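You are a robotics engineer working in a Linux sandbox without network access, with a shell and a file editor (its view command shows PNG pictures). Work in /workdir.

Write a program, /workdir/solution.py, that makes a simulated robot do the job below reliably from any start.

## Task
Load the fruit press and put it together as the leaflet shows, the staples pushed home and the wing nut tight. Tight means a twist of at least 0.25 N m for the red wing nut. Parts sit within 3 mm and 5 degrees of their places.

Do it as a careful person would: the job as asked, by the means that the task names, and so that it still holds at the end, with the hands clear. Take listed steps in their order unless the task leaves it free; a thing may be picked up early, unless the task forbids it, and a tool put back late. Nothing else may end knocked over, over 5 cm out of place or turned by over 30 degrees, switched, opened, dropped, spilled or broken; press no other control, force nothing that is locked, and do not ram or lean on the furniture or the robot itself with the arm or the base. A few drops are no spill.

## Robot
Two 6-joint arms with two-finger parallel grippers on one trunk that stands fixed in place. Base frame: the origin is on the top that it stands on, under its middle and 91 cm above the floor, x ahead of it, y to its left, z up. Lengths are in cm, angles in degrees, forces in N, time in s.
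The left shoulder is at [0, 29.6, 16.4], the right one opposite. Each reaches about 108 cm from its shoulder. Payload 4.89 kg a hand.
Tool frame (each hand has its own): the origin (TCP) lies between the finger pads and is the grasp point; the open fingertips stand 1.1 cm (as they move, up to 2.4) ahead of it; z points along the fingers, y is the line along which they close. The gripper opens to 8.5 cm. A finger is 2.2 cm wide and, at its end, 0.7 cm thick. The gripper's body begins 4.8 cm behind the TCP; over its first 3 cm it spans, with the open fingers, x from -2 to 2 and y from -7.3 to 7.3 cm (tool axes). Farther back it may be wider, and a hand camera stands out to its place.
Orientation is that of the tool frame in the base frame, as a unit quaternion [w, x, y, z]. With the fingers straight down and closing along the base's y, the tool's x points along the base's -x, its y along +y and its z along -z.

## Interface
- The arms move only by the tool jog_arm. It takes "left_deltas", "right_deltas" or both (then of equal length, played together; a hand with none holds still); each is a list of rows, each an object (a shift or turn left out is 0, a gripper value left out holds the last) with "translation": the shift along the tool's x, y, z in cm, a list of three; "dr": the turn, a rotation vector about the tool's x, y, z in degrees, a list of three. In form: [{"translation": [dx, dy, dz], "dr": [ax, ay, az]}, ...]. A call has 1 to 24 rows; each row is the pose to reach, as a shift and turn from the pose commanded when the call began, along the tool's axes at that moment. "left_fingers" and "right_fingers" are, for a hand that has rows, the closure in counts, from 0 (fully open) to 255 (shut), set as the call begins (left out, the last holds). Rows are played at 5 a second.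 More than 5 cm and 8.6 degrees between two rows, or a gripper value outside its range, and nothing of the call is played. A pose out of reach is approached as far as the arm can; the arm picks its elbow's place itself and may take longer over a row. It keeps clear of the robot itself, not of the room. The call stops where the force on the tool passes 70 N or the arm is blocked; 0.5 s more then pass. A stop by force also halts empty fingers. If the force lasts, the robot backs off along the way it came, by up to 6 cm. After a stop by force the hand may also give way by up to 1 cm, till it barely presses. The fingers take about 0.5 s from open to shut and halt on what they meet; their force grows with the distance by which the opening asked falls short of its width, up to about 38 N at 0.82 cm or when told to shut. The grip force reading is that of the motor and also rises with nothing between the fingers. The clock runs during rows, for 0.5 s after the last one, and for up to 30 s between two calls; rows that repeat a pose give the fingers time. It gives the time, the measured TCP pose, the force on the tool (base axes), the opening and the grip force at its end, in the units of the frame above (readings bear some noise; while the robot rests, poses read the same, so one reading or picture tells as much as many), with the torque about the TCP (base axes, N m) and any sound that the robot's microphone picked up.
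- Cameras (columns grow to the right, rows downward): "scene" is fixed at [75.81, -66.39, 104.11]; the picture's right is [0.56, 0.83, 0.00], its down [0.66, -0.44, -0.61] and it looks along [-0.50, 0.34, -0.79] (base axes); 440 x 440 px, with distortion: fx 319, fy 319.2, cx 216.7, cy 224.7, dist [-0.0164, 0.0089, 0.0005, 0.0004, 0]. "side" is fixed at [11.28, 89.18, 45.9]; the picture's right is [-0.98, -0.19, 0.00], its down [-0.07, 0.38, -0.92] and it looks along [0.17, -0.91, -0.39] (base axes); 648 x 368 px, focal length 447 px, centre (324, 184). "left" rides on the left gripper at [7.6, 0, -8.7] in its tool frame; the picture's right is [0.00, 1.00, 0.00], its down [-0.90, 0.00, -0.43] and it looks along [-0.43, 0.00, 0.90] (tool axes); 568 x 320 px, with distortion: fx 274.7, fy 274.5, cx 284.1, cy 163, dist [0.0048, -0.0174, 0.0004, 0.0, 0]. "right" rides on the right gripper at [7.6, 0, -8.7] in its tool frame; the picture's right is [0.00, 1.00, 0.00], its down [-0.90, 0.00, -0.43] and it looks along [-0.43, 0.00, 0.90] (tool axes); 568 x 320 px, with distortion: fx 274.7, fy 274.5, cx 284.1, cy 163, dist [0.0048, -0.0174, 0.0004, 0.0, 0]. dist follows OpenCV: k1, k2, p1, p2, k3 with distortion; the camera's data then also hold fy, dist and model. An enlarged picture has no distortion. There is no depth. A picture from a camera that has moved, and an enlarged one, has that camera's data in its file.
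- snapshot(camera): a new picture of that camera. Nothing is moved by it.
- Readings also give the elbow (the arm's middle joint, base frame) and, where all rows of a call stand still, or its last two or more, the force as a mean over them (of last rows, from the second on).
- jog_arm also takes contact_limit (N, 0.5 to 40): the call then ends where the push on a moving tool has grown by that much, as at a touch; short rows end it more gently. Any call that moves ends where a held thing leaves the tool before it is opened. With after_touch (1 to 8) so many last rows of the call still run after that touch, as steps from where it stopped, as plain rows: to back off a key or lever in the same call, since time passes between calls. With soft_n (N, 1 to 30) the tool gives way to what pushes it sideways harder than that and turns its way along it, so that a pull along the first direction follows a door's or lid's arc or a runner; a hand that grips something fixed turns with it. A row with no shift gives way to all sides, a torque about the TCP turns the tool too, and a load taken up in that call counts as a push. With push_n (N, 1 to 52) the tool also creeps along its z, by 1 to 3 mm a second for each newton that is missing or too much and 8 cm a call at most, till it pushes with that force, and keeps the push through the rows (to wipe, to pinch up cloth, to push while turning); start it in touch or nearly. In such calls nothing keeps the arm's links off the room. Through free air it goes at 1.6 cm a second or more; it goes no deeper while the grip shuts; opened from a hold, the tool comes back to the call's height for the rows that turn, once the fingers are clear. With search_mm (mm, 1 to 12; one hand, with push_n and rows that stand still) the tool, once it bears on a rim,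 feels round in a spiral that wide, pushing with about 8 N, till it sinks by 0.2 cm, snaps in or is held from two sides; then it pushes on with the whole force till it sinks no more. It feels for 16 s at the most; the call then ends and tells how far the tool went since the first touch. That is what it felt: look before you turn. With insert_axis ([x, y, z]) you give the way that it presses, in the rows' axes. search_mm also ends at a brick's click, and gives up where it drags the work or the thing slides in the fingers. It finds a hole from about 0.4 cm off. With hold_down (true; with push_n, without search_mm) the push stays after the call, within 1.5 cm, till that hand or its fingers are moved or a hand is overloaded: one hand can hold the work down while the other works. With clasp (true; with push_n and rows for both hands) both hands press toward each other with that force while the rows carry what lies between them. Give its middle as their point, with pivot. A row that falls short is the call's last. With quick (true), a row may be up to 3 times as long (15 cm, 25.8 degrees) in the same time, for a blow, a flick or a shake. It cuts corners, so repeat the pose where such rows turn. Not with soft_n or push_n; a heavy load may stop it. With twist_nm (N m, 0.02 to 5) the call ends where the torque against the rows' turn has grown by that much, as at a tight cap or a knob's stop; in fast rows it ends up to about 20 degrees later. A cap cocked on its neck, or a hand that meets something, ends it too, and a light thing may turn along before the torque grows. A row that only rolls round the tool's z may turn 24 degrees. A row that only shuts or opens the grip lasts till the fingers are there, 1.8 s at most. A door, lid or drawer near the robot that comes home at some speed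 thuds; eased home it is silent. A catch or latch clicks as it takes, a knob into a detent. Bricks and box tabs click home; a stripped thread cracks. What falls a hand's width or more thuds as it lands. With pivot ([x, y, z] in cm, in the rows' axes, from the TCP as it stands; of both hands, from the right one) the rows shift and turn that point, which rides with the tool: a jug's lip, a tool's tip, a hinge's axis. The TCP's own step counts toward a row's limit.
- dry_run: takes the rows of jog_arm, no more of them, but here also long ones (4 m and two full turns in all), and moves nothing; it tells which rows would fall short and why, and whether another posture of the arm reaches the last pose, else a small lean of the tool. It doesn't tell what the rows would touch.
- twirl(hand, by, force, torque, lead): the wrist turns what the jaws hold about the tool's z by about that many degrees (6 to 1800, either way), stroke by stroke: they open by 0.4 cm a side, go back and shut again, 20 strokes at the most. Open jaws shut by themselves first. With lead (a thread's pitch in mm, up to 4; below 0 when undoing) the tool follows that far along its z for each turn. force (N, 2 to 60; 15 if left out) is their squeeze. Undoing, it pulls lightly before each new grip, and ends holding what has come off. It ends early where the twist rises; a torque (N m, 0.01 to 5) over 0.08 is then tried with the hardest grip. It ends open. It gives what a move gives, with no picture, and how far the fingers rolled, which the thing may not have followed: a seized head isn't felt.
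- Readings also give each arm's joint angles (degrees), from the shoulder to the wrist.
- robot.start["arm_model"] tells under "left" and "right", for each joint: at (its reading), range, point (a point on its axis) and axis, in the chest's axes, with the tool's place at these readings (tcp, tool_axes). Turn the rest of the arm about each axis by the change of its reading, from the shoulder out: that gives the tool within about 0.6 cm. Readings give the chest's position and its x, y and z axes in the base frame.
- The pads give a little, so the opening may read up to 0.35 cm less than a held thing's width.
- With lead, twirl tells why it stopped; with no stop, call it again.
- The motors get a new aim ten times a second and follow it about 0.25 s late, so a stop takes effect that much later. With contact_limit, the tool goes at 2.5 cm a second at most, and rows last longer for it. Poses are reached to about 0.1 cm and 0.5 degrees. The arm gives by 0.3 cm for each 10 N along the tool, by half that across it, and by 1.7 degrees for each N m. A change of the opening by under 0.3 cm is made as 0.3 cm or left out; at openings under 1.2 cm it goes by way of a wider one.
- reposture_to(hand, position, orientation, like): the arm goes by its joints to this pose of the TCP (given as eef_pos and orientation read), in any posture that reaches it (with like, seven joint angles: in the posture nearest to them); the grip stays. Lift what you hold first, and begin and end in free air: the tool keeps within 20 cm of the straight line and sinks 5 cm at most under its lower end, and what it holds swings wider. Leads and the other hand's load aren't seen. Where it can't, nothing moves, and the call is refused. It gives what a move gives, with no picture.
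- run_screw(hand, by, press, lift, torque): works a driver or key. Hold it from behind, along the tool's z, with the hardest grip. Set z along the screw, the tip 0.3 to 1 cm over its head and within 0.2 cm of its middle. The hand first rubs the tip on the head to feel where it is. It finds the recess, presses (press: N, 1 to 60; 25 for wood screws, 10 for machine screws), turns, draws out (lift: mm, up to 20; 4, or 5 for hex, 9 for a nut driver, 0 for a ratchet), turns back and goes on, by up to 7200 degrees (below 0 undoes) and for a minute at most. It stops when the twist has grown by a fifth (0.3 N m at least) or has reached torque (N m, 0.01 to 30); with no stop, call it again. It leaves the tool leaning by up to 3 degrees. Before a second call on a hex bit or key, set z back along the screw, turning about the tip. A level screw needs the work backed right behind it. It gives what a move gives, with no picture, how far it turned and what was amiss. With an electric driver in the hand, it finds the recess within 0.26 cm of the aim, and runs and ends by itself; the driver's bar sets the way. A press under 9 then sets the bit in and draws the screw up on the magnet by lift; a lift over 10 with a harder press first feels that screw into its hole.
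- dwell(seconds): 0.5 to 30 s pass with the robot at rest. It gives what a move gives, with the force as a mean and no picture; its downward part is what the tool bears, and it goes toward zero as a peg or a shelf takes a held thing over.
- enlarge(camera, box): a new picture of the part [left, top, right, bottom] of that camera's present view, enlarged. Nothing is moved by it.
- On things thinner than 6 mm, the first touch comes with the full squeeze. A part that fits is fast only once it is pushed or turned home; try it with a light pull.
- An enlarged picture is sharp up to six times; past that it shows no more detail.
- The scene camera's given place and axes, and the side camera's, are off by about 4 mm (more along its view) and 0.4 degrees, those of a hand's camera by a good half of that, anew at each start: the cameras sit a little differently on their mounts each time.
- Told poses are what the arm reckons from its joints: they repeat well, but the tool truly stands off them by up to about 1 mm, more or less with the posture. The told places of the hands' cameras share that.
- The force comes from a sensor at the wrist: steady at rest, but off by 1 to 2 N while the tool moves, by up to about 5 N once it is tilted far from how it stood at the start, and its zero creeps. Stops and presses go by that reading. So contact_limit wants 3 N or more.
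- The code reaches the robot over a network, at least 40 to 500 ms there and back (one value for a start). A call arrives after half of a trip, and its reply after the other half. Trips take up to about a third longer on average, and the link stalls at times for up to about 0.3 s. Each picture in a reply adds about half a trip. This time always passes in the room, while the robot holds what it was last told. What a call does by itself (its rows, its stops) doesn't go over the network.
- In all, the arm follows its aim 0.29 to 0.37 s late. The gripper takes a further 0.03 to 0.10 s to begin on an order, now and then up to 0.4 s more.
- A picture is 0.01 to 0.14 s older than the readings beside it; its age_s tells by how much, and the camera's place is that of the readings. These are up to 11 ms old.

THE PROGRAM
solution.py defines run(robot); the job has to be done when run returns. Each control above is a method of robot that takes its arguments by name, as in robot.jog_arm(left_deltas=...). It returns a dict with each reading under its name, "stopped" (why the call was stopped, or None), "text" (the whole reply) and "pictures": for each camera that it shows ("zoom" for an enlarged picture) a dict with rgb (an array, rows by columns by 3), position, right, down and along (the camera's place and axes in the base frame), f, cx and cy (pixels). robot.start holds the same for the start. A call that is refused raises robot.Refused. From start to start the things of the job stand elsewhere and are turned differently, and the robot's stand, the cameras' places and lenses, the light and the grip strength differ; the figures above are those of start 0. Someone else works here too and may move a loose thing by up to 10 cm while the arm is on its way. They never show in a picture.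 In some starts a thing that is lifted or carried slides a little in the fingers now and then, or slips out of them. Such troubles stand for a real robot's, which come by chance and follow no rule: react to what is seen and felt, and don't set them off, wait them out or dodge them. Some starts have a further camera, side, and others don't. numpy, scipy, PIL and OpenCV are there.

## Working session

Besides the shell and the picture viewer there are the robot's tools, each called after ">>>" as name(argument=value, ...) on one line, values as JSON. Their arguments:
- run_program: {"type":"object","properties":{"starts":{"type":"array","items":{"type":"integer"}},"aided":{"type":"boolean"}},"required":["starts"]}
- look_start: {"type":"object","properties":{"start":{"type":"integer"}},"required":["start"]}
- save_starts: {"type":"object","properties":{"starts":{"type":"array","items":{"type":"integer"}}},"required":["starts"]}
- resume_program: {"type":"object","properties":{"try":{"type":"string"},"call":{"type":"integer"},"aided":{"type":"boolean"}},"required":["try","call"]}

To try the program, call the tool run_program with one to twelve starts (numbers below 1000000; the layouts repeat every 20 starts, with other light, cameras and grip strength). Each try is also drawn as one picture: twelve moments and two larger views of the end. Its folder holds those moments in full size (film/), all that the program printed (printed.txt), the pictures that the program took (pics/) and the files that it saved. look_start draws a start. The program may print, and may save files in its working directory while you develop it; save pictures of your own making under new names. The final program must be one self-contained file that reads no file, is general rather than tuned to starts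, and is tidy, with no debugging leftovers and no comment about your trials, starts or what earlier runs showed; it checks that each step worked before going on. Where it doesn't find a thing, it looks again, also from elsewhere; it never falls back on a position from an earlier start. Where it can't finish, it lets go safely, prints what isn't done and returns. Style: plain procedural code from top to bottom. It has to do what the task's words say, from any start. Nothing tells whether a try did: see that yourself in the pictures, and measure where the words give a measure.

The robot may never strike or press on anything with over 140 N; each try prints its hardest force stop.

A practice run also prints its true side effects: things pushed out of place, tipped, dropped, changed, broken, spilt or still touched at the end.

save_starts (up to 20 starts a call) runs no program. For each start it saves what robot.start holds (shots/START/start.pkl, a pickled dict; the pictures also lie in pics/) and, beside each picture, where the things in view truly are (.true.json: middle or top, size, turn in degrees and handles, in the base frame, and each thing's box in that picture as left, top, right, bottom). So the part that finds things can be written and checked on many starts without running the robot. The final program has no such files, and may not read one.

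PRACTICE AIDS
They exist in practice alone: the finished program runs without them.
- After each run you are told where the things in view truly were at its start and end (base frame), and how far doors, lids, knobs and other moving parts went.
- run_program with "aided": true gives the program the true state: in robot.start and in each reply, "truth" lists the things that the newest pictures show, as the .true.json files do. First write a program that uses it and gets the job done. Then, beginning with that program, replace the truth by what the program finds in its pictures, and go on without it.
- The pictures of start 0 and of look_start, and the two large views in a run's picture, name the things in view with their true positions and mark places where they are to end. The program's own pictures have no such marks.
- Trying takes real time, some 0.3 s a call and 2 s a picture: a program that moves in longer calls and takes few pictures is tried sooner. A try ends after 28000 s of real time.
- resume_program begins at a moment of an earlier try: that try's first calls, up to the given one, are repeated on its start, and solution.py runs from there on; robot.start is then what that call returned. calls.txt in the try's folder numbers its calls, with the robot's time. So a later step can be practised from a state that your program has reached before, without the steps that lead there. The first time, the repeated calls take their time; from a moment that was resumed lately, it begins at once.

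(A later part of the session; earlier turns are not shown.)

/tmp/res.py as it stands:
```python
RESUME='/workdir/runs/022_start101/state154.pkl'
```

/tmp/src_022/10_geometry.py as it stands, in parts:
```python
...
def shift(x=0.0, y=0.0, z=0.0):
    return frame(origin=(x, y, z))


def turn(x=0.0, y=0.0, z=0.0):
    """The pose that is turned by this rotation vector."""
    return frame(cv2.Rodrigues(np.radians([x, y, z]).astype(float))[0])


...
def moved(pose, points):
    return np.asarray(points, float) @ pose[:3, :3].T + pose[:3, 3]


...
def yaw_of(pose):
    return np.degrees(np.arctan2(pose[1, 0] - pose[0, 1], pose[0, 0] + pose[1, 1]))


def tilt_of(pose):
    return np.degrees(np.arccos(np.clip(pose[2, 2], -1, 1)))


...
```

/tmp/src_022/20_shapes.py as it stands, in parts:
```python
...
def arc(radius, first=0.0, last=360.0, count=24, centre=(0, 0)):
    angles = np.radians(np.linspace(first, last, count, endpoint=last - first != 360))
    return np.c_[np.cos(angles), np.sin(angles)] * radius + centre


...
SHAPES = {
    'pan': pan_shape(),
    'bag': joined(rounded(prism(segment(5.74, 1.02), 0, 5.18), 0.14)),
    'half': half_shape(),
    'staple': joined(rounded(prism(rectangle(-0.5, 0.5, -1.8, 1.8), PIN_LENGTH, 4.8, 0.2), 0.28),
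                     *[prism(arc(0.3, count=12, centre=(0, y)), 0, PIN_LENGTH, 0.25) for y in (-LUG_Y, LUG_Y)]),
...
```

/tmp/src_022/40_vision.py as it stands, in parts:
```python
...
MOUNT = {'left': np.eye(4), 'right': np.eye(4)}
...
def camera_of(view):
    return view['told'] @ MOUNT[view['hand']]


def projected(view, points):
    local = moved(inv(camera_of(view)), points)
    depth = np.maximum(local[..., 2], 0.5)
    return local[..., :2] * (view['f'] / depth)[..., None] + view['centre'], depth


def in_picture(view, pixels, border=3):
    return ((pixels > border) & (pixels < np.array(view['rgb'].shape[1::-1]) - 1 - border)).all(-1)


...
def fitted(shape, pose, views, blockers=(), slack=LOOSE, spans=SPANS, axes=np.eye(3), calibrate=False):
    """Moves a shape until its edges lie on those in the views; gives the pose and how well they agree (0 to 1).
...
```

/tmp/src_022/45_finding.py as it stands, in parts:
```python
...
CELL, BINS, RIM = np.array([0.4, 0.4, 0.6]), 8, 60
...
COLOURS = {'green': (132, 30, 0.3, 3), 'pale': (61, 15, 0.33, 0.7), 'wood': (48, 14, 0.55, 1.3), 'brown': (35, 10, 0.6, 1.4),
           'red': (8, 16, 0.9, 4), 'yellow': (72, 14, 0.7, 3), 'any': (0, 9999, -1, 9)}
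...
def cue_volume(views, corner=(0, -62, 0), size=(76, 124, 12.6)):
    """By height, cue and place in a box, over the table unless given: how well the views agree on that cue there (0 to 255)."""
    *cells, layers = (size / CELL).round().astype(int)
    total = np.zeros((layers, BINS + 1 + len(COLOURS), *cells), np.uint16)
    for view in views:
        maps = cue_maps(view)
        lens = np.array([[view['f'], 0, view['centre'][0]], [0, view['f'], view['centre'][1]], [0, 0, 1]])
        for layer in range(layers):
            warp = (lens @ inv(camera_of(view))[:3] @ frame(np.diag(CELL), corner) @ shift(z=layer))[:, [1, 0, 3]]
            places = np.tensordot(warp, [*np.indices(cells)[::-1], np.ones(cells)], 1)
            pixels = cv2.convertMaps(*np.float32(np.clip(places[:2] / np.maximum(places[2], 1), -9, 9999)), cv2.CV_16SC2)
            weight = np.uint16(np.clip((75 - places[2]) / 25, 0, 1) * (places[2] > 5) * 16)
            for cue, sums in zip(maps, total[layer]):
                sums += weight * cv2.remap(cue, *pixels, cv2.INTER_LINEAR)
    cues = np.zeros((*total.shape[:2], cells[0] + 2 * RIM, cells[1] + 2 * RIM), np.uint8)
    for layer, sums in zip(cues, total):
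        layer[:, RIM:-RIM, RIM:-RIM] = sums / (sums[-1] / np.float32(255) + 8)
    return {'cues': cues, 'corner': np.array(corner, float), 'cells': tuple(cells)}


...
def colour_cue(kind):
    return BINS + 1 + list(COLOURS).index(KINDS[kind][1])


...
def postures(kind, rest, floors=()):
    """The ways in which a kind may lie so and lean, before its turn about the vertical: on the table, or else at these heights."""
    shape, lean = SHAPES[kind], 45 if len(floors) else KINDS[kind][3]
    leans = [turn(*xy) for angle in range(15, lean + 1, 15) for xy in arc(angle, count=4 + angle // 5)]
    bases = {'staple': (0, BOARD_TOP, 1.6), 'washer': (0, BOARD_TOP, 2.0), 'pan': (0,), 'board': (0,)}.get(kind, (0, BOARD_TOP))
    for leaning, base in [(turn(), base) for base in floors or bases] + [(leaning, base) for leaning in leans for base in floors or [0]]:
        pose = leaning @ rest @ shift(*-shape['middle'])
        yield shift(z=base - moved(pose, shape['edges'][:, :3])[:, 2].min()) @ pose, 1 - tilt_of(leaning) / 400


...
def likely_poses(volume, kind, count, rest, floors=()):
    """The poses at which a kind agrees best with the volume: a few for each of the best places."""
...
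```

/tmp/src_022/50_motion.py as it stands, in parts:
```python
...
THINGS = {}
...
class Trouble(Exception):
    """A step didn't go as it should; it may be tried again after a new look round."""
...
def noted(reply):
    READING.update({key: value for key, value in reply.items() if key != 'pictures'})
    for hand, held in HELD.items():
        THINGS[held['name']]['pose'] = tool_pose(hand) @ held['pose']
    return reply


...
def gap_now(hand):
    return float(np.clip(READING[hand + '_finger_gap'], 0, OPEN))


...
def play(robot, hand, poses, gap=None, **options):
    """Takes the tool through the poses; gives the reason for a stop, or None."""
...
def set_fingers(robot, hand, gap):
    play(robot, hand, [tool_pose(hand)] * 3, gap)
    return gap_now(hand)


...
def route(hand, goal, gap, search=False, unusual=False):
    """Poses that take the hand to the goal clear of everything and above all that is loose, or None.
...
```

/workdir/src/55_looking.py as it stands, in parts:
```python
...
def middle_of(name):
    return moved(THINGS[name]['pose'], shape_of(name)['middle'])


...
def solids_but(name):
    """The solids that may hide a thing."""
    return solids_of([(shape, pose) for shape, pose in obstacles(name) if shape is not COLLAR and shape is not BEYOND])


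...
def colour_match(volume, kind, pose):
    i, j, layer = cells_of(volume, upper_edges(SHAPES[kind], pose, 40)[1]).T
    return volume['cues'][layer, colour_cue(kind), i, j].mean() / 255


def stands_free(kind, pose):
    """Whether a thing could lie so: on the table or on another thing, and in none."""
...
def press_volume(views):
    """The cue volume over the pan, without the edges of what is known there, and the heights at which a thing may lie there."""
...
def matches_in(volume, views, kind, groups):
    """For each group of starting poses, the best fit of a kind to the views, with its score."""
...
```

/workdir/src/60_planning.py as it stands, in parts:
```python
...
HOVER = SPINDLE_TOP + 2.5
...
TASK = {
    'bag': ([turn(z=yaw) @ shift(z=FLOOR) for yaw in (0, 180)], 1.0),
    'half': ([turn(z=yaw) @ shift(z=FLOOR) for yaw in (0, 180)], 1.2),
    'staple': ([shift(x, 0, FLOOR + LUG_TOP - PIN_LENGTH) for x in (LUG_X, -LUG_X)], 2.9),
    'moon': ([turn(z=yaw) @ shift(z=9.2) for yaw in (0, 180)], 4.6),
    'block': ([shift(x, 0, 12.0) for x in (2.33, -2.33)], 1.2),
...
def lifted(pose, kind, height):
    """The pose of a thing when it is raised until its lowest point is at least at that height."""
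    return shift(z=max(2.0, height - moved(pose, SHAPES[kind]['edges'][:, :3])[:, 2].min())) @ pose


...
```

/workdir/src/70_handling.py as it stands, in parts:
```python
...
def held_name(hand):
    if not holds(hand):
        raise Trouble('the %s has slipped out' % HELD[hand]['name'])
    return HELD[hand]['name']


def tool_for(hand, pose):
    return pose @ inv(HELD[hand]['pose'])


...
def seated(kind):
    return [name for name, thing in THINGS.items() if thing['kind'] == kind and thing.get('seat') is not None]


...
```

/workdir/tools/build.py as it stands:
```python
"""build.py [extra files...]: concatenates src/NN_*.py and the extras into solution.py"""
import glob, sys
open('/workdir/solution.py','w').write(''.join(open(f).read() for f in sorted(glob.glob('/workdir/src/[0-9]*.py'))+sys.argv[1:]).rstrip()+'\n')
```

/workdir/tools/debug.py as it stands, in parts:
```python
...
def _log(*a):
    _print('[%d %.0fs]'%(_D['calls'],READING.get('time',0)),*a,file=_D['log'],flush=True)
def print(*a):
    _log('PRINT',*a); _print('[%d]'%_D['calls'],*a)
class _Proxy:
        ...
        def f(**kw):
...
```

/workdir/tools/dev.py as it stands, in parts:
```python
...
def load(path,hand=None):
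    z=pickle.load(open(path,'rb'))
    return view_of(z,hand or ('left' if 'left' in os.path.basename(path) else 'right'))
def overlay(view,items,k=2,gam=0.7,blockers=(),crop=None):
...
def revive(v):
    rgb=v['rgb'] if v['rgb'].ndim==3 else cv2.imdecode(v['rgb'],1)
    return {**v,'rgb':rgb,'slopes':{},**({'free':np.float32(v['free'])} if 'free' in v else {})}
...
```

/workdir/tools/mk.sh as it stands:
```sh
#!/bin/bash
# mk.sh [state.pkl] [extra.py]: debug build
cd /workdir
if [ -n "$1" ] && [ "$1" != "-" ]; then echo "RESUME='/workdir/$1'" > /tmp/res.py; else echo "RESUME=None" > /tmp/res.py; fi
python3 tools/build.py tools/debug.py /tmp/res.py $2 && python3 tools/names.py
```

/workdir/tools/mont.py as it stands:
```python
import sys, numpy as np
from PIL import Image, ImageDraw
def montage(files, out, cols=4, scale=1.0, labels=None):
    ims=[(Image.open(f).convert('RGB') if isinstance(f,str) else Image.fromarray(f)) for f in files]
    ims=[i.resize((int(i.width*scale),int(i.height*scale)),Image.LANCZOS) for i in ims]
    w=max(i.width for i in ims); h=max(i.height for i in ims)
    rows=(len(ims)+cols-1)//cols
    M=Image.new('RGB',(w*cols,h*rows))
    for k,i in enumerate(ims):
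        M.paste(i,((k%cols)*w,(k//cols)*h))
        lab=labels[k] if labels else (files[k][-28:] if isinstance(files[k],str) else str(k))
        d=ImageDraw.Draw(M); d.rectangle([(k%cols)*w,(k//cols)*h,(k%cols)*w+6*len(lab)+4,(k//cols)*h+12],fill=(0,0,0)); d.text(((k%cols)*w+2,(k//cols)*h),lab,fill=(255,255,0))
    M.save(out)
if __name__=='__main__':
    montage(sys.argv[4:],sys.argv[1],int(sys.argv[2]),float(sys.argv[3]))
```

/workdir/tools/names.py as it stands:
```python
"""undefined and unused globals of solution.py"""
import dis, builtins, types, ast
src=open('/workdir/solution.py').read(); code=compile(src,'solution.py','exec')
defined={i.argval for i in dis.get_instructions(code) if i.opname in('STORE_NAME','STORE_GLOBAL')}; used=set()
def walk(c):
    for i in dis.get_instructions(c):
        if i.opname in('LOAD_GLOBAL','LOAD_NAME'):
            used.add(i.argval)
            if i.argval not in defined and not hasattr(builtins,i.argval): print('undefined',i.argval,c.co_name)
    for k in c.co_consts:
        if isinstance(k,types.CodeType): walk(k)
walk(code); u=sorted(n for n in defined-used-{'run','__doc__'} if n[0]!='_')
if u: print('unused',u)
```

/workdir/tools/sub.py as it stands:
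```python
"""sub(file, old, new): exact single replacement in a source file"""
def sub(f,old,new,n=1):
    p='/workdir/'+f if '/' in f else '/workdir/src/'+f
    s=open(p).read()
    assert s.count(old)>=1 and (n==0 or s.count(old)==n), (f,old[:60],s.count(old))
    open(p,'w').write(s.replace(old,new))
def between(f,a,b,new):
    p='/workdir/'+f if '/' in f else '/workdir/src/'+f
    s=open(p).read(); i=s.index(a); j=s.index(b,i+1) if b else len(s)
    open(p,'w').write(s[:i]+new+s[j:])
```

```bash
cd /workdir && cat > /tmp/t.py <<'E'
exec(open('/workdir/tools/dev.py').read())
V,T,M,TR=pickle.load(open('runs/024_start101/survey212.pkl','rb')); THINGS.update(T); MOUNT.update(M); V=[revive(v) for v in V]
for n in [n for n in THINGS if n.startswith('half')]: del THINGS[n]
print([t for t in TR if 'half' in t['name'] and 'basket' in t['name']], len(V))
c=np.array([39.2,3.8,12.8]); sh=SHAPES['half']
near=[v for v in V if in_picture(v,projected(v,c)[0],20)]; print(len(near),[round(norm(camera_of(v)[:3,3]-c)) for v in near])
fits=[fitted(sh,shift(*c)@turn(*xy)@turn(z=68)@shift(*-sh['middle']),near,solids_but(None)) for xy in arc(17,count=8)]
pose,s=max(fits,key=lambda f:f[1]); print(s,moved(pose,sh['middle']),tilt_of(pose),yaw_of(pose),moved(pose,sh['edges'][:,:3])[:,2].min(),stands_free('half',pose))
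ims=[overlay(v,[(sh,pose)],k=2,crop=40) for v in near[-6:]]
ims=[cv2.resize(i,(380,300)) for i in ims]; cv2.imwrite('v/a.png',np.vstack([np.hstack(ims[:3]),np.hstack(ims[3:6])])[...,::-1])
t=time.time(); vol,floors=press_volume(V); print(floors,time.time()-t, colour_match(vol,'half',pose))
G=likely_poses(vol,'half',13,turn(),floors); print(time.time()-t)
for g in G[:6]: print([(moved(p,sh['middle']).round(1).tolist(),round(yaw_of(p)),round(tilt_of(p))) for p in g[:4]])
for s,p in sorted(matches_in(vol,V,'half',G),key=lambda f:-f[0])[:4]: print('%.2f'%s,moved(p,sh['middle']),round(yaw_of(p)),round(tilt_of(p)),stands_free('half',p))
print(time.time()-t)
E
python3 /tmp/t.py
```

```text
[{'name': 'press basket half', 'centre': [39.2, 3.8, 12.8], 'size': [17.8, 6.8, 8.5], 'yaw': 68.0, 'tilt': 17, 'foot_top_z': [6.4, 19.1]}, {'name': 'press basket half', 'centre': [34.4, 30.1, 5.5], 'size': [17.8, 6.8, 8.5], 'yaw': -92.0, 'tilt': 0, 'foot_top_z': [1.2, 9.7]}] 24
13 [39, 26, 35, 30, 38, 35, 35, 37, 34, 34, 36, 38, 37]
0.483692952776394 [39.12  3.84 12.76] 17.186484529020905 66.2725165413315 6.73828279651588 True
[np.float64(4.0), np.float64(5.2), np.float64(6.4), np.float64(7.6000000000000005), np.float64(8.8)] 4.464426517486572 0.5825490196078432
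6.9853596687316895
[([44.4, 4.9, 13.3], -27, 45), ([44.4, 4.9, 14.5], -27, 45), ([45.2, 4.1, 12.1], -45, 45), ([44.4, 5.3, 15.7], -9, 45)]
[([40.8, 1.3, 16.9], 108, 45), ([41.2, -0.3, 13.3], 144, 45), ([40.4, 1.3, 15.7], 99, 45), ([40.4, 1.3, 14.5], 99, 45)]
[([39.2, 0.5, 12.1], 99, 45), ([39.6, 2.1, 16.9], 81, 45), ([39.6, 0.1, 13.3], 117, 45), ([39.6, 1.7, 15.7], 81, 45)]
[([42.8, 0.9, 15.7], 153, 45), ([42.4, 0.1, 16.9], 135, 45), ([42.4, 0.5, 13.3], 162, 45), ([44.0, 2.5, 13.3], -63, 45)]
[([42.0, 5.7, 13.3], 18, 45), ([40.0, 2.9, 15.7], 72, 45), ([42.0, 5.7, 14.5], 18, 45), ([39.6, 2.9, 16.9], 72, 45)]
[([37.2, -3.5, 12.1], -144, 45), ([38.0, -1.5, 9.9], 99, 45), ([35.6, -3.5, 11.0], -144, 45), ([35.6, -3.1, 13.3], -153, 45)]
0.13 [38.77  3.06 12.26] 56 135 False
0.12 [38.6  -0.31 10.22] 180 137 False
0.11 [44.67  4.5  12.03] -26 43 False
0.11 [39.54 -1.84 10.65] 174 137 False
23.04793095588684
```

View /workdir/v/a.png

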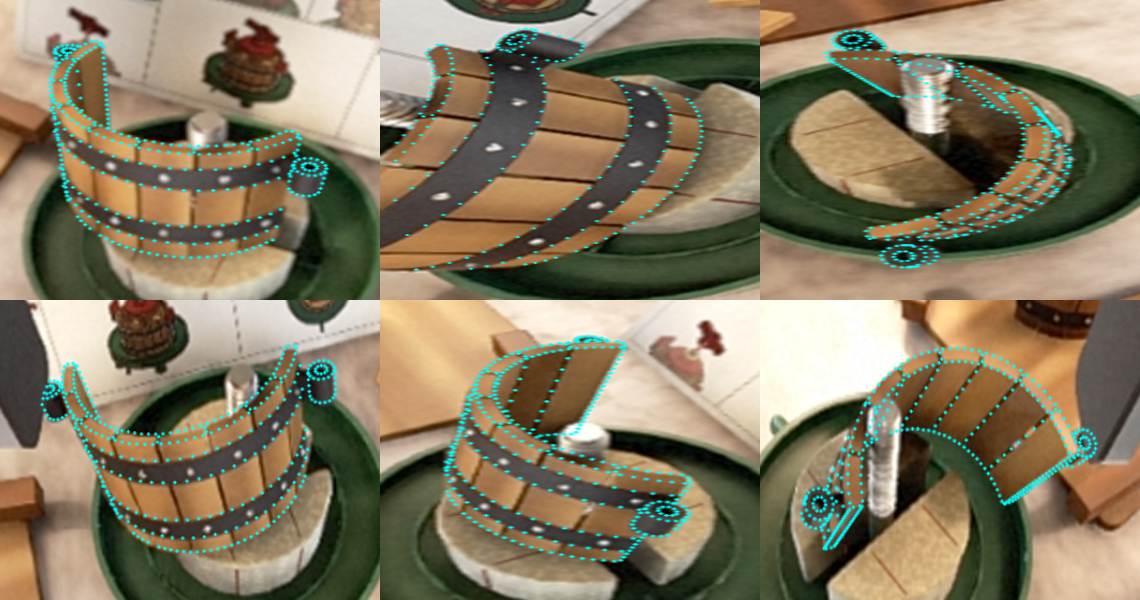

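```bash
cd /workdir && cat > /tmp/t.py <<'E'
exec(open('/workdir/tools/dev.py').read())
V,T,M,TR=pickle.load(open('runs/024_start101/survey212.pkl','rb')); THINGS.update(T); MOUNT.update(M); V=[revive(v) for v in V]
for n in [n for n in THINGS if n.startswith('half')]: del THINGS[n]
c=np.array([39.2,3.8,12.8]); sh=SHAPES['half']
vol,floors=press_volume(V); old=postures
for lo,hi in((0,0),(15,15),(30,30),(0,30)):
    def postures(k,r,f=()): return [(p,o) for p,o in old(k,r,f) if lo-1<tilt_of(p)<hi+1]
    G=likely_poses(vol,'half',8,turn(),floors); print(lo,hi)
    for g in G[:3]: print('  ',[(moved(p,sh['middle']).round(1).tolist(),round(yaw_of(p)),round(tilt_of(p))) for p in g[:4]])
    print('  ',[(i,'%.2f'%s,moved(p,sh['middle']).round(1).tolist(),round(yaw_of(p)),round(tilt_of(p))) for i,(s,p) in sorted(enumerate(matches_in(vol,V,'half',G)),key=lambda f:-f[1][0])[:2]])
C=vol['cues'][:,BINS,RIM:-RIM,RIM:-RIM]; K=vol['cues'][:,colour_cue('half'),RIM:-RIM,RIM:-RIM]
im=np.vstack([np.hstack(list(X[i::2][j*8:j*8+8])) for X in (C,K) for i in (0,) for j in range(2)]); cv2.imwrite('v/a.png',cv2.resize(im,None,fx=2.2,fy=2.2))
E
python3 /tmp/t.py
```

```text
0 0
   [([39.2, 4.5, 10.6], 63, 0), ([40.4, 4.1, 13.0], 63, 0), ([38.8, 4.1, 8.2], 63, 0), ([38.8, 4.5, 9.4], 63, 0)]
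   [([40.0, 2.5, 13.0], 90, 0), ([40.0, 2.9, 11.9], 90, 0), ([38.8, 3.3, 8.2], 72, 0), ([39.2, 3.3, 10.6], 72, 0)]
   [([40.8, 6.1, 8.2], 27, 0), ([40.4, 4.5, 11.9], 63, 0), ([40.4, 5.7, 10.6], 36, 0), ([40.4, 4.5, 13.0], 63, 0)]
   [(6, '0.16', [39.3, 4.5, 11.0], 158, 178), (4, '0.15', [39.4, 4.7, 11.0], 79, 178)]
15 15
   [([41.2, 4.1, 13.8], 63, 15), ([39.2, 3.7, 12.1], 63, 15), ([43.2, 5.7, 14.5], 18, 15), ([42.0, 5.3, 12.6], 45, 15)]
   [([40.0, 1.7, 13.3], 90, 15), ([41.2, 1.3, 13.8], 108, 15), ([40.8, 0.5, 14.5], 108, 15), ([41.2, 1.3, 12.6], 108, 15)]
   [([43.2, 5.7, 14.5], 18, 15), ([44.0, 6.1, 13.3], 9, 15), ([45.6, 5.7, 12.1], -18, 15), ([42.8, 5.7, 12.6], 27, 15)]
   [(0, '0.19', [39.2, 3.7, 12.5], 64, 14), (4, '0.19', [39.2, 3.7, 12.5], 64, 14)]
30 30
   [([40.4, 2.5, 14.2], 72, 30), ([41.6, 0.5, 15.4], 117, 30), ([41.6, 0.9, 14.4], 108, 30), ([38.4, 4.1, 13.4], 63, 30)]
   [([41.6, 0.5, 15.4], 117, 30), ([43.6, -0.7, 16.2], 162, 30), ([43.6, -2.3, 15.8], 171, 30), ([41.6, 0.9, 14.4], 108, 30)]
   [([41.6, 5.3, 15.4], 63, 30), ([43.6, 6.5, 16.2], 18, 30), ([44.8, 5.7, 14.2], 0, 30), ([41.6, 4.9, 9.6], 36, 30)]
   [(0, '0.24', [38.8, 3.9, 13.0], 65, 23), (6, '0.17', [40.0, 2.5, 14.8], 73, 30)]
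0 30
   [([40.4, 2.5, 14.2], 72, 30), ([41.2, 4.1, 13.8], 63, 15), ([41.6, 0.5, 15.4], 117, 30), ([39.2, 3.7, 12.1], 63, 15)]
   [([41.2, 4.1, 13.8], 63, 15), ([43.2, 5.7, 14.5], 18, 15), ([44.0, 6.1, 13.3], 9, 15), ([41.6, 5.3, 15.4], 63, 30)]
   [([41.6, 0.5, 15.4], 117, 30), ([40.8, 0.5, 14.5], 108, 15), ([41.2, 0.9, 13.8], 108, 15), ([43.6, -0.7, 16.2], 162, 30)]
   [(0, '0.19', [39.2, 3.7, 12.5], 64, 14), (6, '0.14', [37.7, 3.5, 12.5], 77, 16)]
```

View /workdir/v/a.png

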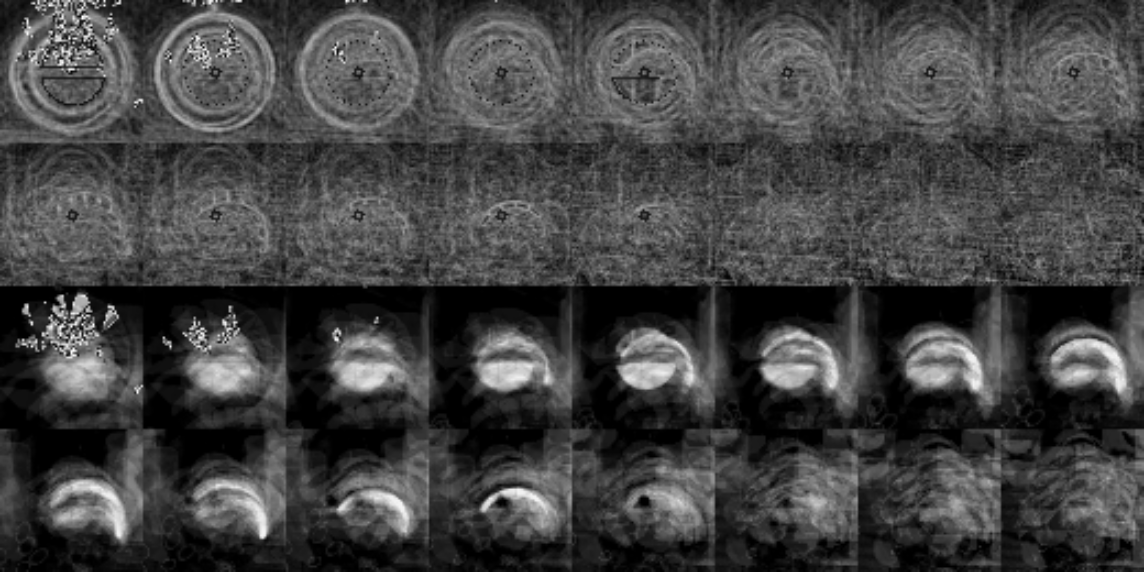

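```bash
cd /workdir && python3 - <<'E'
import sys; sys.path.insert(0,'tools')
from sub import *
sub('45_finding.py',"    total = np.zeros((layers, BINS + 1 + len(COLOURS), *cells), np.uint16)\n","    total, share = np.zeros((layers, BINS + 1 + len(COLOURS), *cells), np.uint16), 256 // max(len(views), 16)\n")
sub('45_finding.py',"(places[2] > 5) * 16)","(places[2] > 5) * share)")
sub('45_finding.py',"np.float32(255) + 8)","np.float32(255) + share / 2)")
sub('45_finding.py',"45 if len(floors) else","30 if len(floors) else")
E
timeout 570 python3 tools/t_fall2.py 024_start101 103/751 117/433 115/479 119/7 119/389 102/876
```

```text
ok   022_start102/survey876.pkl plate 53s true [40.  -2.9 14.8] scores ['0.57', '0.24x'] got [40.  -2.8 14.8] 0.57
MISS 022_start103/survey751.pkl block 68s true [35.  -1.5 16.1] scores [] got [26.6 45.7  1.3] 0.50 | [27.5 34.5  2.6] 0.24
ok   022_start115/survey479.pkl staple 85s true [37.4 -4.3 10.7] scores ['0.26'] got [26.  38.5  4.1] 0.33 | [37.7 -3.8 10.6] 0.26
ok   022_start117/survey433.pkl staple 89s true [34.9 -5.  11. ] scores ['0.23'] got [24.4 34.   4. ] 0.38 | [34.9 -5.  11.1] 0.23
ok   022_start119/survey389.pkl half 102s true [46.5 16.8  4.8] scores ['0.27', '0.25'] got [46.6 16.6  5. ] 0.27
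ok   022_start119/survey711.pkl staple 99s true [38.5  1.7 11. ] scores ['0.37x', '0.35'] got [38.6  1.6 11.2] 0.35
ok   024_start101/survey212.pkl half 144s true [39.2  3.8 12.8] scores ['0.19x', '0.18'] got [34.4 30.   5.5] 0.33 | [39.7  3.4 12.9] 0.18
```

```bash
cd /workdir && cat > tools/x_drop.py <<'E'


# ---- practice only: lets parts fall somewhere on their way to the press, to try the recovery
_bring=bring_to_seat
_DR={'done':set()}
def bring_to_seat(robot,hand,place):
    name=held_name(hand); kind=THINGS[name]['kind']
    if 'dice' not in _DR:
        _DR['dice']=np.random.default_rng(int(abs(THINGS['pan']['pose'][0,3])*1e6)); print('drops',DROPS(_DR))
    key=(kind,len(seated(kind)))
    if key in _DR['plan'] and key not in _DR['done']:
        _DR['done'].add(key)
        poses=route(hand,tool_for(hand,THINGS['pan']['pose']@lifted(place,kind,HOVER)),gap_now(hand),True)
        poses=poses[:1+int(len(poses)*_DR['dice'].uniform(0,0.85))]; play(robot,hand,poses+poses[-1:])
        _log('DROP',name,middle_of(name))
        set_fingers(robot,hand,gap_now(hand)+1.0); noted(robot.dwell(seconds=1.0)); set_fingers(robot,hand,0)
        raise Trouble('the held thing left the tool')
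    return _bring(robot,hand,place)
def DROPS(D):
    keys=[(k,i) for k in TASK for i in range(len(TASK[k][0]))]
    D['plan']=[keys[i] for i in sorted(D['dice'].choice(len(keys),4,replace=False))]; return D['plan']
E
tools/mk.sh - tools/x_drop.py; rm -rf runs/01[0-5]_*/pics runs/0{16,17,18,19,20,21}_*/pics; du -sh runs
```

```text
9.0G	runs
```

>>> run_program(starts=[100,104,105,107,109,112,114,118], aided=true)

```text
start 100: the program ran to its end; ended at 2222 s after 1158 calls; force stops 0; side effects: none; picture: runs/025_start100/film.png
truly, at the start (base frame, cm): fruit press pan middle [37.4, -0.8, 9.5], turned -88.0 degrees; press basket half middle [48.0, 35.0, 5.5], turned -88.0 degrees; basket staple middle [25.4, 31.3, 4.0], turned -93.0 degrees; apple pulp bag middle [36.4, -49.4, 2.6], turned -1.0 degrees; half moon board middle [18.0, -33.1, 2.2], turned -46.0 degrees; pressing block middle [37.9, 41.2, 2.0], turned 111.0 degrees; press basket half middle [34.3, 26.3, 5.5], turned -93.0 degrees; basket staple middle [25.7, 36.3, 4.0], turned -93.0 degrees; apple pulp bag middle [35.1, -20.6, 3.8], turned -112.0 degrees; half moon board middle [17.1, -9.6, 1.4], turned -68.0 degrees; pressing block middle [13.5, 15.1, 1.2], turned -93.0 degrees; pressure plate middle [23.1, -47.3, 2.0], turned -12.0 degrees; brass thrust washer middle [34.1, -42.0, 2.2], turned -89.0 degrees; red wing nut middle [34.0, -35.2, 2.7], turned 1.0 degrees; fruit press leaflet middle [62.2, -1.5, 13.3], turned -92.0 degrees
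truly, at the end (base frame, cm): fruit press pan middle [37.4, -0.8, 9.5], turned -88.0 degrees; press basket half middle [35.0, -0.9, 8.3], turned 92.0 degrees; basket staple middle [38.4, 7.4, 11.7], turned -88.0 degrees; apple pulp bag middle [42.0, -0.7, 6.6], turned -88.0 degrees; half moon board middle [42.1, -0.8, 10.6], turned -88.0 degrees; pressing block middle [38.5, 1.5, 13.2], turned -88.0 degrees; press basket half middle [42.2, -0.7, 8.3], turned -88.0 degrees; basket staple middle [38.8, -8.9, 11.7], turned -88.0 degrees; apple pulp bag middle [35.3, -0.9, 6.6], turned 92.0 degrees; half moon board middle [35.2, -0.9, 10.6], turned 92.0 degrees; pressing block middle [38.6, -3.1, 13.2], turned 91.0 degrees; pressure plate middle [38.6, -0.9, 15.6], turned -101.0 degrees; brass thrust washer middle [38.6, -0.9, 17.0], turned -176.0 degrees; red wing nut middle [38.7, -0.8, 18.7], turned -145.0 degrees
[84] drops [('staple', 0), ('block', 0), ('plate', 0), ('nut', 0)]
[273] the held thing left the tool
[597] the held thing left the tool
[775] the held thing left the tool
[955] the held thing left the tool
[1158] the press is put together

start 104: the program ran to its end; ended at 2436 s after 1271 calls; force stops 0; side effects: none; picture: runs/025_start104/film.png
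truly, at the start (base frame, cm): fruit press pan middle [36.5, -2.3, 9.5], turned -85.0 degrees; press basket half middle [51.9, 35.2, 4.3], turned 126.0 degrees; basket staple middle [23.1, 31.9, 4.0], turned -83.0 degrees; apple pulp bag middle [54.5, -34.3, 2.6], turned 76.0 degrees; half moon board middle [15.0, -7.3, 1.4], turned -47.0 degrees; pressing block middle [15.7, 32.8, 1.9], turned 44.0 degrees; press basket half middle [32.7, 28.5, 5.5], turned -83.0 degrees; basket staple middle [22.5, 36.8, 4.0], turned -83.0 degrees; apple pulp bag middle [32.6, -23.6, 3.8], turned -64.0 degrees; half moon board middle [15.2, -24.2, 2.0], turned 158.0 degrees; pressing block middle [30.7, 45.2, 1.1], turned 103.0 degrees; pressure plate middle [44.4, -20.8, 2.4], turned -84.0 degrees; brass thrust washer middle [32.3, -40.8, 2.2], turned -91.0 degrees; red wing nut middle [32.5, -34.0, 2.7], turned -1.0 degrees; fruit press leaflet middle [64.3, 2.3, 13.3], turned -90.0 degrees; dark press board middle [34.0, -30.4, 1.6], turned -91.0 degrees
truly, at the end (base frame, cm): fruit press pan middle [36.5, -2.3, 9.5], turned -85.0 degrees; press basket half middle [34.1, -2.3, 8.3], turned 95.0 degrees; basket staple middle [37.0, 6.0, 11.7], turned -86.0 degrees; apple pulp bag middle [34.4, -2.5, 6.6], turned 95.0 degrees; half moon board middle [34.2, -2.3, 10.6], turned 95.0 degrees; pressing block middle [38.0, -4.4, 13.2], turned -86.0 degrees; press basket half middle [41.3, -1.9, 8.3], turned -85.0 degrees; basket staple middle [38.5, -10.2, 11.7], turned 93.0 degrees; apple pulp bag middle [41.1, -2.0, 6.6], turned -85.0 degrees; half moon board middle [41.2, -1.8, 10.6], turned -85.0 degrees; pressing block middle [37.6, 0.1, 13.2], turned -85.0 degrees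; pressure plate middle [37.8, -2.1, 15.6], turned 164.0 degrees; brass thrust washer middle [37.8, -2.1, 17.0], turned 68.0 degrees; red wing nut middle [37.8, -2.2, 18.7], turned -54.0 degrees
truly, parts that move: island near top drawer slides from 0 (shut) to 482 (open) mm: 0 at the start, 0 to 0 on the way, 0 at the end
[80] drops [('half', 1), ('staple', 0), ('staple', 1), ('block', 1)]
[81] stopped in row 6 (right hand): the held thing left the tool; the commanded pose is now the measured one
[299] the held thing left the tool
[437] the held thing left the tool
[588] the held thing left the tool
[906] the held thing left the tool
[1271] the press is put together

start 105: the program ran to its end; ended at 4363 s after 2056 calls; force stops 0; side effects: fpress plate was dropped, not set down; fpress moon1 was dropped, not set down; fpress basket1 was dropped, not set down; fpress pulp0 was dropped, not set down; picture: runs/025_start105/film.png
truly, at the start (base frame, cm): fruit press pan middle [36.3, 3.9, 9.5], turned -82.0 degrees; press basket half middle [50.7, 42.3, 5.1], turned -9.0 degrees; basket staple middle [22.8, 38.6, 4.0], turned -84.0 degrees; apple pulp bag middle [43.0, -43.4, 2.6], turned -7.0 degrees; half moon board middle [31.7, -15.8, 2.6], turned -17.0 degrees; pressing block middle [45.6, 29.2, 2.4], turned -20.0 degrees; press basket half middle [32.3, 35.1, 5.5], turned -84.0 degrees; basket staple middle [22.3, 43.6, 4.0], turned -84.0 degrees; apple pulp bag middle [13.6, -28.4, 3.0], turned 128.0 degrees; half moon board middle [19.9, -41.1, 2.0], turned -6.0 degrees; pressing block middle [15.9, 5.8, 1.2], turned -146.0 degrees; pressure plate middle [48.9, -30.3, 2.2], turned 101.0 degrees; brass thrust washer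 middle [31.8, -35.5, 2.2], turned -90.0 degrees; red wing nut middle [31.8, -28.7, 2.7], turned 0.0 degrees; fruit press leaflet middle [63.2, 3.5, 13.3], turned -88.0 degrees; dark press board middle [33.4, -25.1, 1.6], turned -90.0 degrees
truly, at the end (base frame, cm): fruit press pan middle [36.3, 3.9, 9.5], turned -82.0 degrees; press basket half middle [34.0, 3.6, 8.3], turned 97.0 degrees; basket staple middle [38.7, -4.0, 11.7], turned -82.0 degrees; apple pulp bag middle [40.9, 4.6, 6.6], turned 97.0 degrees; half moon board middle [34.1, 3.7, 10.6], turned 98.0 degrees; pressing block middle [37.8, 1.7, 13.2], turned 97.0 degrees; press basket half middle [41.1, 4.5, 8.3], turned -83.0 degrees; basket staple middle [36.6, 12.2, 11.7], turned -83.0 degrees; apple pulp bag middle [34.2, 3.6, 6.6], turned 97.0 degrees; half moon board middle [41.0, 4.5, 10.6], turned -82.0 degrees; pressing block middle [37.3, 6.4, 13.2], turned 98.0 degrees; pressure plate middle [61.3, -16.3, 1.5], turned 163.0 degrees; brass thrust washer middle [31.8, -35.5, 2.2], turned -90.0 degrees; red wing nut middle [31.8, -28.7, 2.7], turned 0.0 degrees
truly, parts that move: island near top drawer slides from 0 (shut) to 482 (open) mm: 0 at the start, 0 to 0 on the way, 0 at the end
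[86] drops [('bag', 1), ('half', 1), ('moon', 0), ('plate', 0)]
[139] the held thing left the tool
[333] the held thing left the tool
[554] the right hand was stopped lifting the moon 1
[646] the held thing left the tool
[734] stopped in row 4 (right hand): the held thing left the tool; the commanded pose is now the measured one
[1004] the held thing left the tool
[1136] a plate is not to be seen
[1267] a plate is not to be seen
[1394] a plate is not to be seen
[1527] a plate is not to be seen
[1655] a plate is not to be seen
[1787] a plate is not to be seen
[1921] a plate is not to be seen
[2051] a plate is not to be seen
[2056] not done: plate, washer, nut

start 107: the program ran to its end; ended at 3401 s after 1543 calls; force stops 0; side effects: none; picture: runs/025_start107/film.png
truly, at the start (base frame, cm): fruit press pan middle [32.3, -3.6, 9.5], turned -95.0 degrees; press basket half middle [47.9, 28.5, 5.5], turned 90.0 degrees; basket staple middle [25.4, 31.6, 4.0], turned -88.0 degrees; apple pulp bag middle [12.6, -11.2, 2.6], turned 123.0 degrees; half moon board middle [44.1, -26.4, 2.6], turned 76.0 degrees; pressing block middle [16.0, 12.6, 1.2], turned 9.0 degrees; press basket half middle [34.6, 27.4, 5.5], turned -88.0 degrees; basket staple middle [25.2, 36.6, 4.0], turned -88.0 degrees; apple pulp bag middle [26.8, -48.8, 2.6], turned 6.0 degrees; half moon board middle [13.7, -26.9, 1.4], turned 174.0 degrees; pressing block middle [18.5, 26.3, 2.0], turned -67.0 degrees; pressure plate middle [45.5, -46.7, 2.1], turned 142.0 degrees; brass thrust washer middle [33.5, -41.9, 2.2], turned -90.0 degrees; red wing nut middle [33.5, -35.1, 2.7], turned 0.0 degrees; fruit press leaflet middle [64.0, -3.3, 13.3], turned -91.0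 degrees; dark press board middle [35.0, -31.5, 1.6], turned -90.0 degrees
truly, at the end (base frame, cm): fruit press pan middle [32.3, -3.6, 9.5], turned -95.0 degrees; press basket half middle [37.0, -4.1, 8.3], turned -95.0 degrees; basket staple middle [34.1, 4.3, 11.7], turned -95.0 degrees; apple pulp bag middle [36.8, -4.0, 6.6], turned -95.0 degrees; half moon board middle [36.9, -4.1, 10.6], turned -95.0 degrees; pressing block middle [33.7, -1.4, 13.2], turned -95.0 degrees; press basket half middle [29.9, -3.5, 8.3], turned 85.0 degrees; basket staple middle [32.9, -11.9, 11.7], turned -95.0 degrees; apple pulp bag middle [30.2, -3.4, 6.6], turned -95.0 degrees; half moon board middle [30.1, -3.5, 10.6], turned 85.0 degrees; pressing block middle [33.3, -6.0, 13.2], turned 85.0 degrees; pressure plate middle [33.5, -3.6, 15.6], turned 162.0 degrees; brass thrust washer middle [33.8, -8.2, 10.5], turned -112.0 degrees; red wing nut middle [33.6, -35.4, 2.7], turned 7.0 degrees
[81] drops [('bag', 0), ('bag', 1), ('block', 0), ('washer', 0)]
[85] the held thing left the tool
[226] the held thing left the tool
[667] the held thing left the tool
[814] the block 1 lies on another side than it seemed
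[944] the held thing left the tool
[1014] there is no way to take the washer
[1095] there is no way to take the washer
[1170] there is no way to take the washer
[1237] there is no way to take the washer
[1312] there is no way to take the washer
[1391] there is no way to take the washer
[1462] there is no way to take the washer
[1539] there is no way to take the washer
[1543] not done: washer, nut

start 109: the program ran to its end; ended at 2334 s after 1170 calls; force stops 0; side effects: none; picture: runs/025_start109/film.png
truly, at the start (base frame, cm): fruit press pan middle [37.6, 6.7, 9.5], turned -91.0 degrees; press basket half middle [46.7, 37.9, 5.5], turned -127.0 degrees; basket staple middle [25.2, 39.3, 4.0], turned -95.0 degrees; apple pulp bag middle [18.2, -26.9, 3.1], turned 84.0 degrees; half moon board middle [27.5, -14.0, 2.6], turned 103.0 degrees; pressing block middle [16.9, 9.3, 1.2], turned -1.0 degrees; press basket half middle [34.0, 34.1, 5.5], turned -95.0 degrees; basket staple middle [25.6, 44.3, 4.0], turned -95.0 degrees; apple pulp bag middle [44.0, -26.8, 3.8], turned 85.0 degrees; half moon board middle [21.7, -39.0, 2.2], turned -13.0 degrees; pressing block middle [15.6, -1.9, 1.2], turned 60.0 degrees; pressure plate middle [53.0, -23.3, 1.9], turned -178.0 degrees; brass thrust washer middle [34.4, -34.4, 2.2], turned -89.0 degrees; red wing nut middle [34.3, -27.6, 2.7], turned 1.0 degrees; fruit press leaflet middle [62.7, 4.6, 13.3], turned -91.0 degrees; tulip bunch middle [101.1, 3.5, 21.7], turned -90.0 degrees
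truly, at the end (base frame, cm): fruit press pan middle [37.6, 6.7, 9.5], turned -91.0 degrees; press basket half middle [35.3, 6.8, 8.3], turned 89.0 degrees; basket staple middle [39.0, 14.8, 11.7], turned -90.0 degrees; apple pulp bag middle [42.2, 6.7, 6.6], turned -90.0 degrees; half moon board middle [35.4, 6.8, 10.6], turned 89.0 degrees; pressing block middle [38.9, 9.1, 13.2], turned -90.0 degrees; press basket half middle [42.4, 6.6, 8.3], turned -91.0 degrees; basket staple middle [38.7, -1.5, 11.7], turned -91.0 degrees; apple pulp bag middle [35.5, 6.8, 6.6], turned 89.0 degrees; half moon board middle [42.3, 6.6, 10.6], turned -91.0 degrees; pressing block middle [38.8, 4.5, 13.2], turned -91.0 degrees; pressure plate middle [38.9, 6.7, 15.6], turned 57.0 degrees; brass thrust washer middle [38.8, 6.8, 17.0], turned -52.0 degrees; red wing nut middle [38.8, 6.7, 18.7], turned 2.0 degrees
truly, parts that move: island near top drawer slides from 0 (shut) to 482 (open) mm: 0 at the start, 0 to 0 on the way, 0 at the end
[85] drops [('moon', 0), ('block', 0), ('block', 1), ('nut', 0)]
[381] the held thing left the tool
[575] the held thing left the tool
[717] the held thing left the tool
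[958] the held thing left the tool
[1170] the press is put together

start 112: the program ran to its end; ended at 2458 s after 1178 calls; force stops 0; side effects: fpress pulp1 was dropped, not set down; fpress moon0 was dropped, not set down; fpress pulp0 was dropped, not set down; fpress nut was dropped, not set down; picture: runs/025_start112/film.png
truly, at the start (base frame, cm): fruit press pan middle [35.0, -1.5, 9.5], turned -90.0 degrees; press basket half middle [56.4, 40.3, 3.3], turned -67.0 degrees; basket staple middle [25.4, 34.9, 4.0], turned -87.0 degrees; apple pulp bag middle [48.3, -27.3, 3.8], turned 12.0 degrees; half moon board middle [29.0, -20.6, 2.6], turned -92.0 degrees; pressing block middle [24.9, 16.3, 2.3], turned -44.0 degrees; press basket half middle [34.8, 31.0, 5.5], turned -87.0 degrees; basket staple middle [25.2, 39.9, 4.0], turned -87.0 degrees; apple pulp bag middle [33.0, -50.2, 2.6], turned 0.0 degrees; half moon board middle [22.3, -41.9, 2.6], turned -81.0 degrees; pressing block middle [17.4, 1.6, 1.2], turned -163.0 degrees; pressure plate middle [47.3, -43.1, 2.4], turned 103.0 degrees; brass thrust washer middle [33.5, -41.9, 2.2], turned -90.0 degrees; red wing nut middle [33.5, -35.1, 2.7], turned 0.0 degrees; fruit press leaflet middle [63.1, 0.7, 13.3], turned -89.0 degrees; dark press board middle [35.0, -31.5, 1.6], turned -90.0 degrees
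truly, at the end (base frame, cm): fruit press pan middle [35.0, -1.5, 9.5], turned -90.0 degrees; press basket half middle [32.6, -1.5, 8.3], turned 90.0 degrees; basket staple middle [36.1, -9.7, 11.7], turned 91.0 degrees; apple pulp bag middle [39.6, -1.5, 6.6], turned -90.0 degrees; half moon board middle [32.7, -1.5, 10.6], turned 90.0 degrees; pressing block middle [36.2, -3.8, 13.2], turned -90.0 degrees; press basket half middle [39.8, -1.5, 8.3], turned -91.0 degrees; basket staple middle [36.2, 6.6, 11.7], turned -90.0 degrees; apple pulp bag middle [32.9, -1.5, 6.6], turned 90.0 degrees; half moon board middle [39.7, -1.5, 10.6], turned -90.0 degrees; pressing block middle [36.2, 0.8, 13.2], turned 90.0 degrees; pressure plate middle [36.2, -1.5, 15.6], turned 12.0 degrees; brass thrust washer middle [36.1, -1.5, 17.0], turned 170.0 degrees; red wing nut middle [36.2, -1.5, 18.7], turned 63.0 degrees
truly, parts that move: island near top drawer slides from 0 (shut) to 482 (open) mm: 0 at the start, 0 to 0 on the way, 0 at the end
[87] drops [('bag', 0), ('bag', 1), ('moon', 1), ('nut', 0)]
[91] the held thing left the tool
[218] the held thing left the tool
[607] the held thing left the tool
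[945] the held thing left the tool
[1178] the press is put together

start 114: the program ran to its end; ended at 1494 s after 698 calls; force stops 0; side effects: none; picture: runs/025_start114/film.png
truly, at the start (base frame, cm): fruit press pan middle [34.5, -0.4, 9.5], turned -92.0 degrees; press basket half middle [47.9, 34.6, 5.5], turned -59.0 degrees; basket staple middle [26.0, 35.9, 4.0], turned -94.0 degrees; apple pulp bag middle [40.6, -25.1, 3.8], turned -78.0 degrees; half moon board middle [27.0, -24.4, 2.6], turned 143.0 degrees; pressing block middle [22.0, 29.0, 2.4], turned 167.0 degrees; press basket half middle [34.8, 30.7, 5.5], turned -94.0 degrees; basket staple middle [26.4, 40.8, 4.0], turned -94.0 degrees; apple pulp bag middle [13.3, -1.0, 2.6], turned -9.0 degrees; half moon board middle [21.8, -43.6, 2.6], turned 4.0 degrees; pressing block middle [35.7, 46.4, 2.0], turned 132.0 degrees; pressure plate middle [44.1, -40.4, 2.4], turned -148.0 degrees; brass thrust washer middle [32.6, -41.8, 2.2], turned -82.0 degrees; red wing nut middle [31.6, -35.1, 2.7], turned 8.0 degrees; fruit press leaflet middle [63.1, -2.2, 13.3], turned -91.0 degrees; dark press board middle [32.6, -31.3, 1.6], turned -82.0 degrees
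truly, at the end (base frame, cm): fruit press pan middle [34.5, -0.4, 9.5], turned -92.0 degrees; press basket half middle [47.9, 34.6, 5.5], turned -59.0 degrees; basket staple middle [26.0, 35.9, 4.0], turned -94.0 degrees; apple pulp bag middle [36.3, -15.1, 3.1], turned 3.0 degrees; half moon board middle [27.0, -24.4, 2.6], turned 143.0 degrees; pressing block middle [22.0, 29.0, 2.4], turned 167.0 degrees; press basket half middle [34.8, 30.7, 5.5], turned -94.0 degrees; basket staple middle [26.4, 40.8, 4.0], turned -94.0 degrees; apple pulp bag middle [32.4, -0.4, 6.6], turned 89.0 degrees; half moon board middle [21.8, -43.7, 2.6], turned 4.0 degrees; pressing block middle [35.7, 46.4, 2.0], turned 132.0 degrees; pressure plate middle [44.1, -40.4, 2.4], turned -148.0 degrees; brass thrust washer middle [32.6, -41.9, 2.2], turned -82.0 degrees; red wing nut middle [31.6, -35.1, 2.7], turned 8.0 degrees
[86] drops [('bag', 0), ('staple', 0), ('staple', 1), ('moon', 1)]
[90] the held thing left the tool
[202] there is no way to take the bag 1
[268] there is no way to take the bag 1
[341] there is no way to take the bag 1
[418] there is no way to take the bag 1
[479] there is no way to take the bag 1
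[556] there is no way to take the bag 1
[627] there is no way to take the bag 1
[694] there is no way to take the bag 1
[698] not done: bag, half, staple, moon, block, plate, washer, nut

start 118: the program ran to its end; ended at 3105 s after 1325 calls; force stops 0; side effects: none; picture: runs/025_start118/film.png
truly, at the start (base frame, cm): fruit press pan middle [35.3, 2.1, 9.5], turned -90.0 degrees; press basket half middle [44.6, 31.1, 5.5], turned -124.0 degrees; basket staple middle [22.9, 33.0, 4.0], turned -90.0 degrees; apple pulp bag middle [44.8, -34.2, 3.8], turned 31.0 degrees; half moon board middle [19.4, -20.7, 2.6], turned 149.0 degrees; pressing block middle [18.0, 2.8, 1.2], turned -28.0 degrees; press basket half middle [32.1, 28.6, 5.5], turned -90.0 degrees; basket staple middle [22.9, 38.0, 4.0], turned -90.0 degrees; apple pulp bag middle [42.9, -20.2, 3.8], turned 142.0 degrees; half moon board middle [22.0, -45.4, 2.1], turned 117.0 degrees; pressing block middle [24.2, 22.4, 2.4], turned -175.0 degrees; pressure plate middle [46.9, -46.7, 1.8], turned -167.0 degrees; brass thrust washer middle [30.9, -39.3, 2.2], turned -93.0 degrees; red wing nut middle [31.2, -32.5, 2.7], turned -3.0 degrees; fruit press leaflet middle [61.8, -3.5, 13.3], turned -90.0 degrees; dark press board middle [32.9, -29.0, 1.6], turned -93.0 degrees
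truly, at the end (base frame, cm): fruit press pan middle [35.3, 2.1, 9.5], turned -90.0 degrees; press basket half middle [33.0, 2.0, 8.3], turned 90.0 degrees; basket staple middle [36.7, -6.1, 11.7], turned 92.0 degrees; apple pulp bag middle [40.0, 2.1, 6.6], turned -90.0 degrees; half moon board middle [39.6, 0.0, 14.2], turned 4.0 degrees; pressing block middle [18.0, 2.8, 1.2], turned -28.0 degrees; press basket half middle [40.2, 2.2, 8.3], turned -89.0 degrees; basket staple middle [36.6, 10.2, 11.7], turned 91.0 degrees; apple pulp bag middle [33.3, 2.1, 6.6], turned 90.0 degrees; half moon board middle [33.1, 2.1, 10.6], turned 89.0 degrees; pressing block middle [24.2, 22.4, 2.4], turned -175.0 degrees; pressure plate middle [46.9, -46.7, 1.8], turned -167.0 degrees; brass thrust washer middle [30.9, -39.3, 2.2], turned -93.0 degrees; red wing nut middle [31.2, -32.5, 2.7], turned -3.0 degrees
[92] drops [('bag', 0), ('moon', 1), ('block', 0), ('block', 1)]
[96] the held thing left the tool
[265] the left hand was stopped lifting the half 1
[399] there is no clear way for the right arm
[719] the right hand was stopped lifting the moon 2
[810] the held thing left the tool
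[885] there is no way to take the moon 2
[959] there is no way to take the moon 2
[1031] there is no way to take the moon 2
[1097] there is no way to take the moon 2
[1169] there is no way to take the moon 2
[1244] there is no way to take the moon 2
[1322] there is no way to take the moon 2
[1325] not done: moon, block, plate, washer, nut
```

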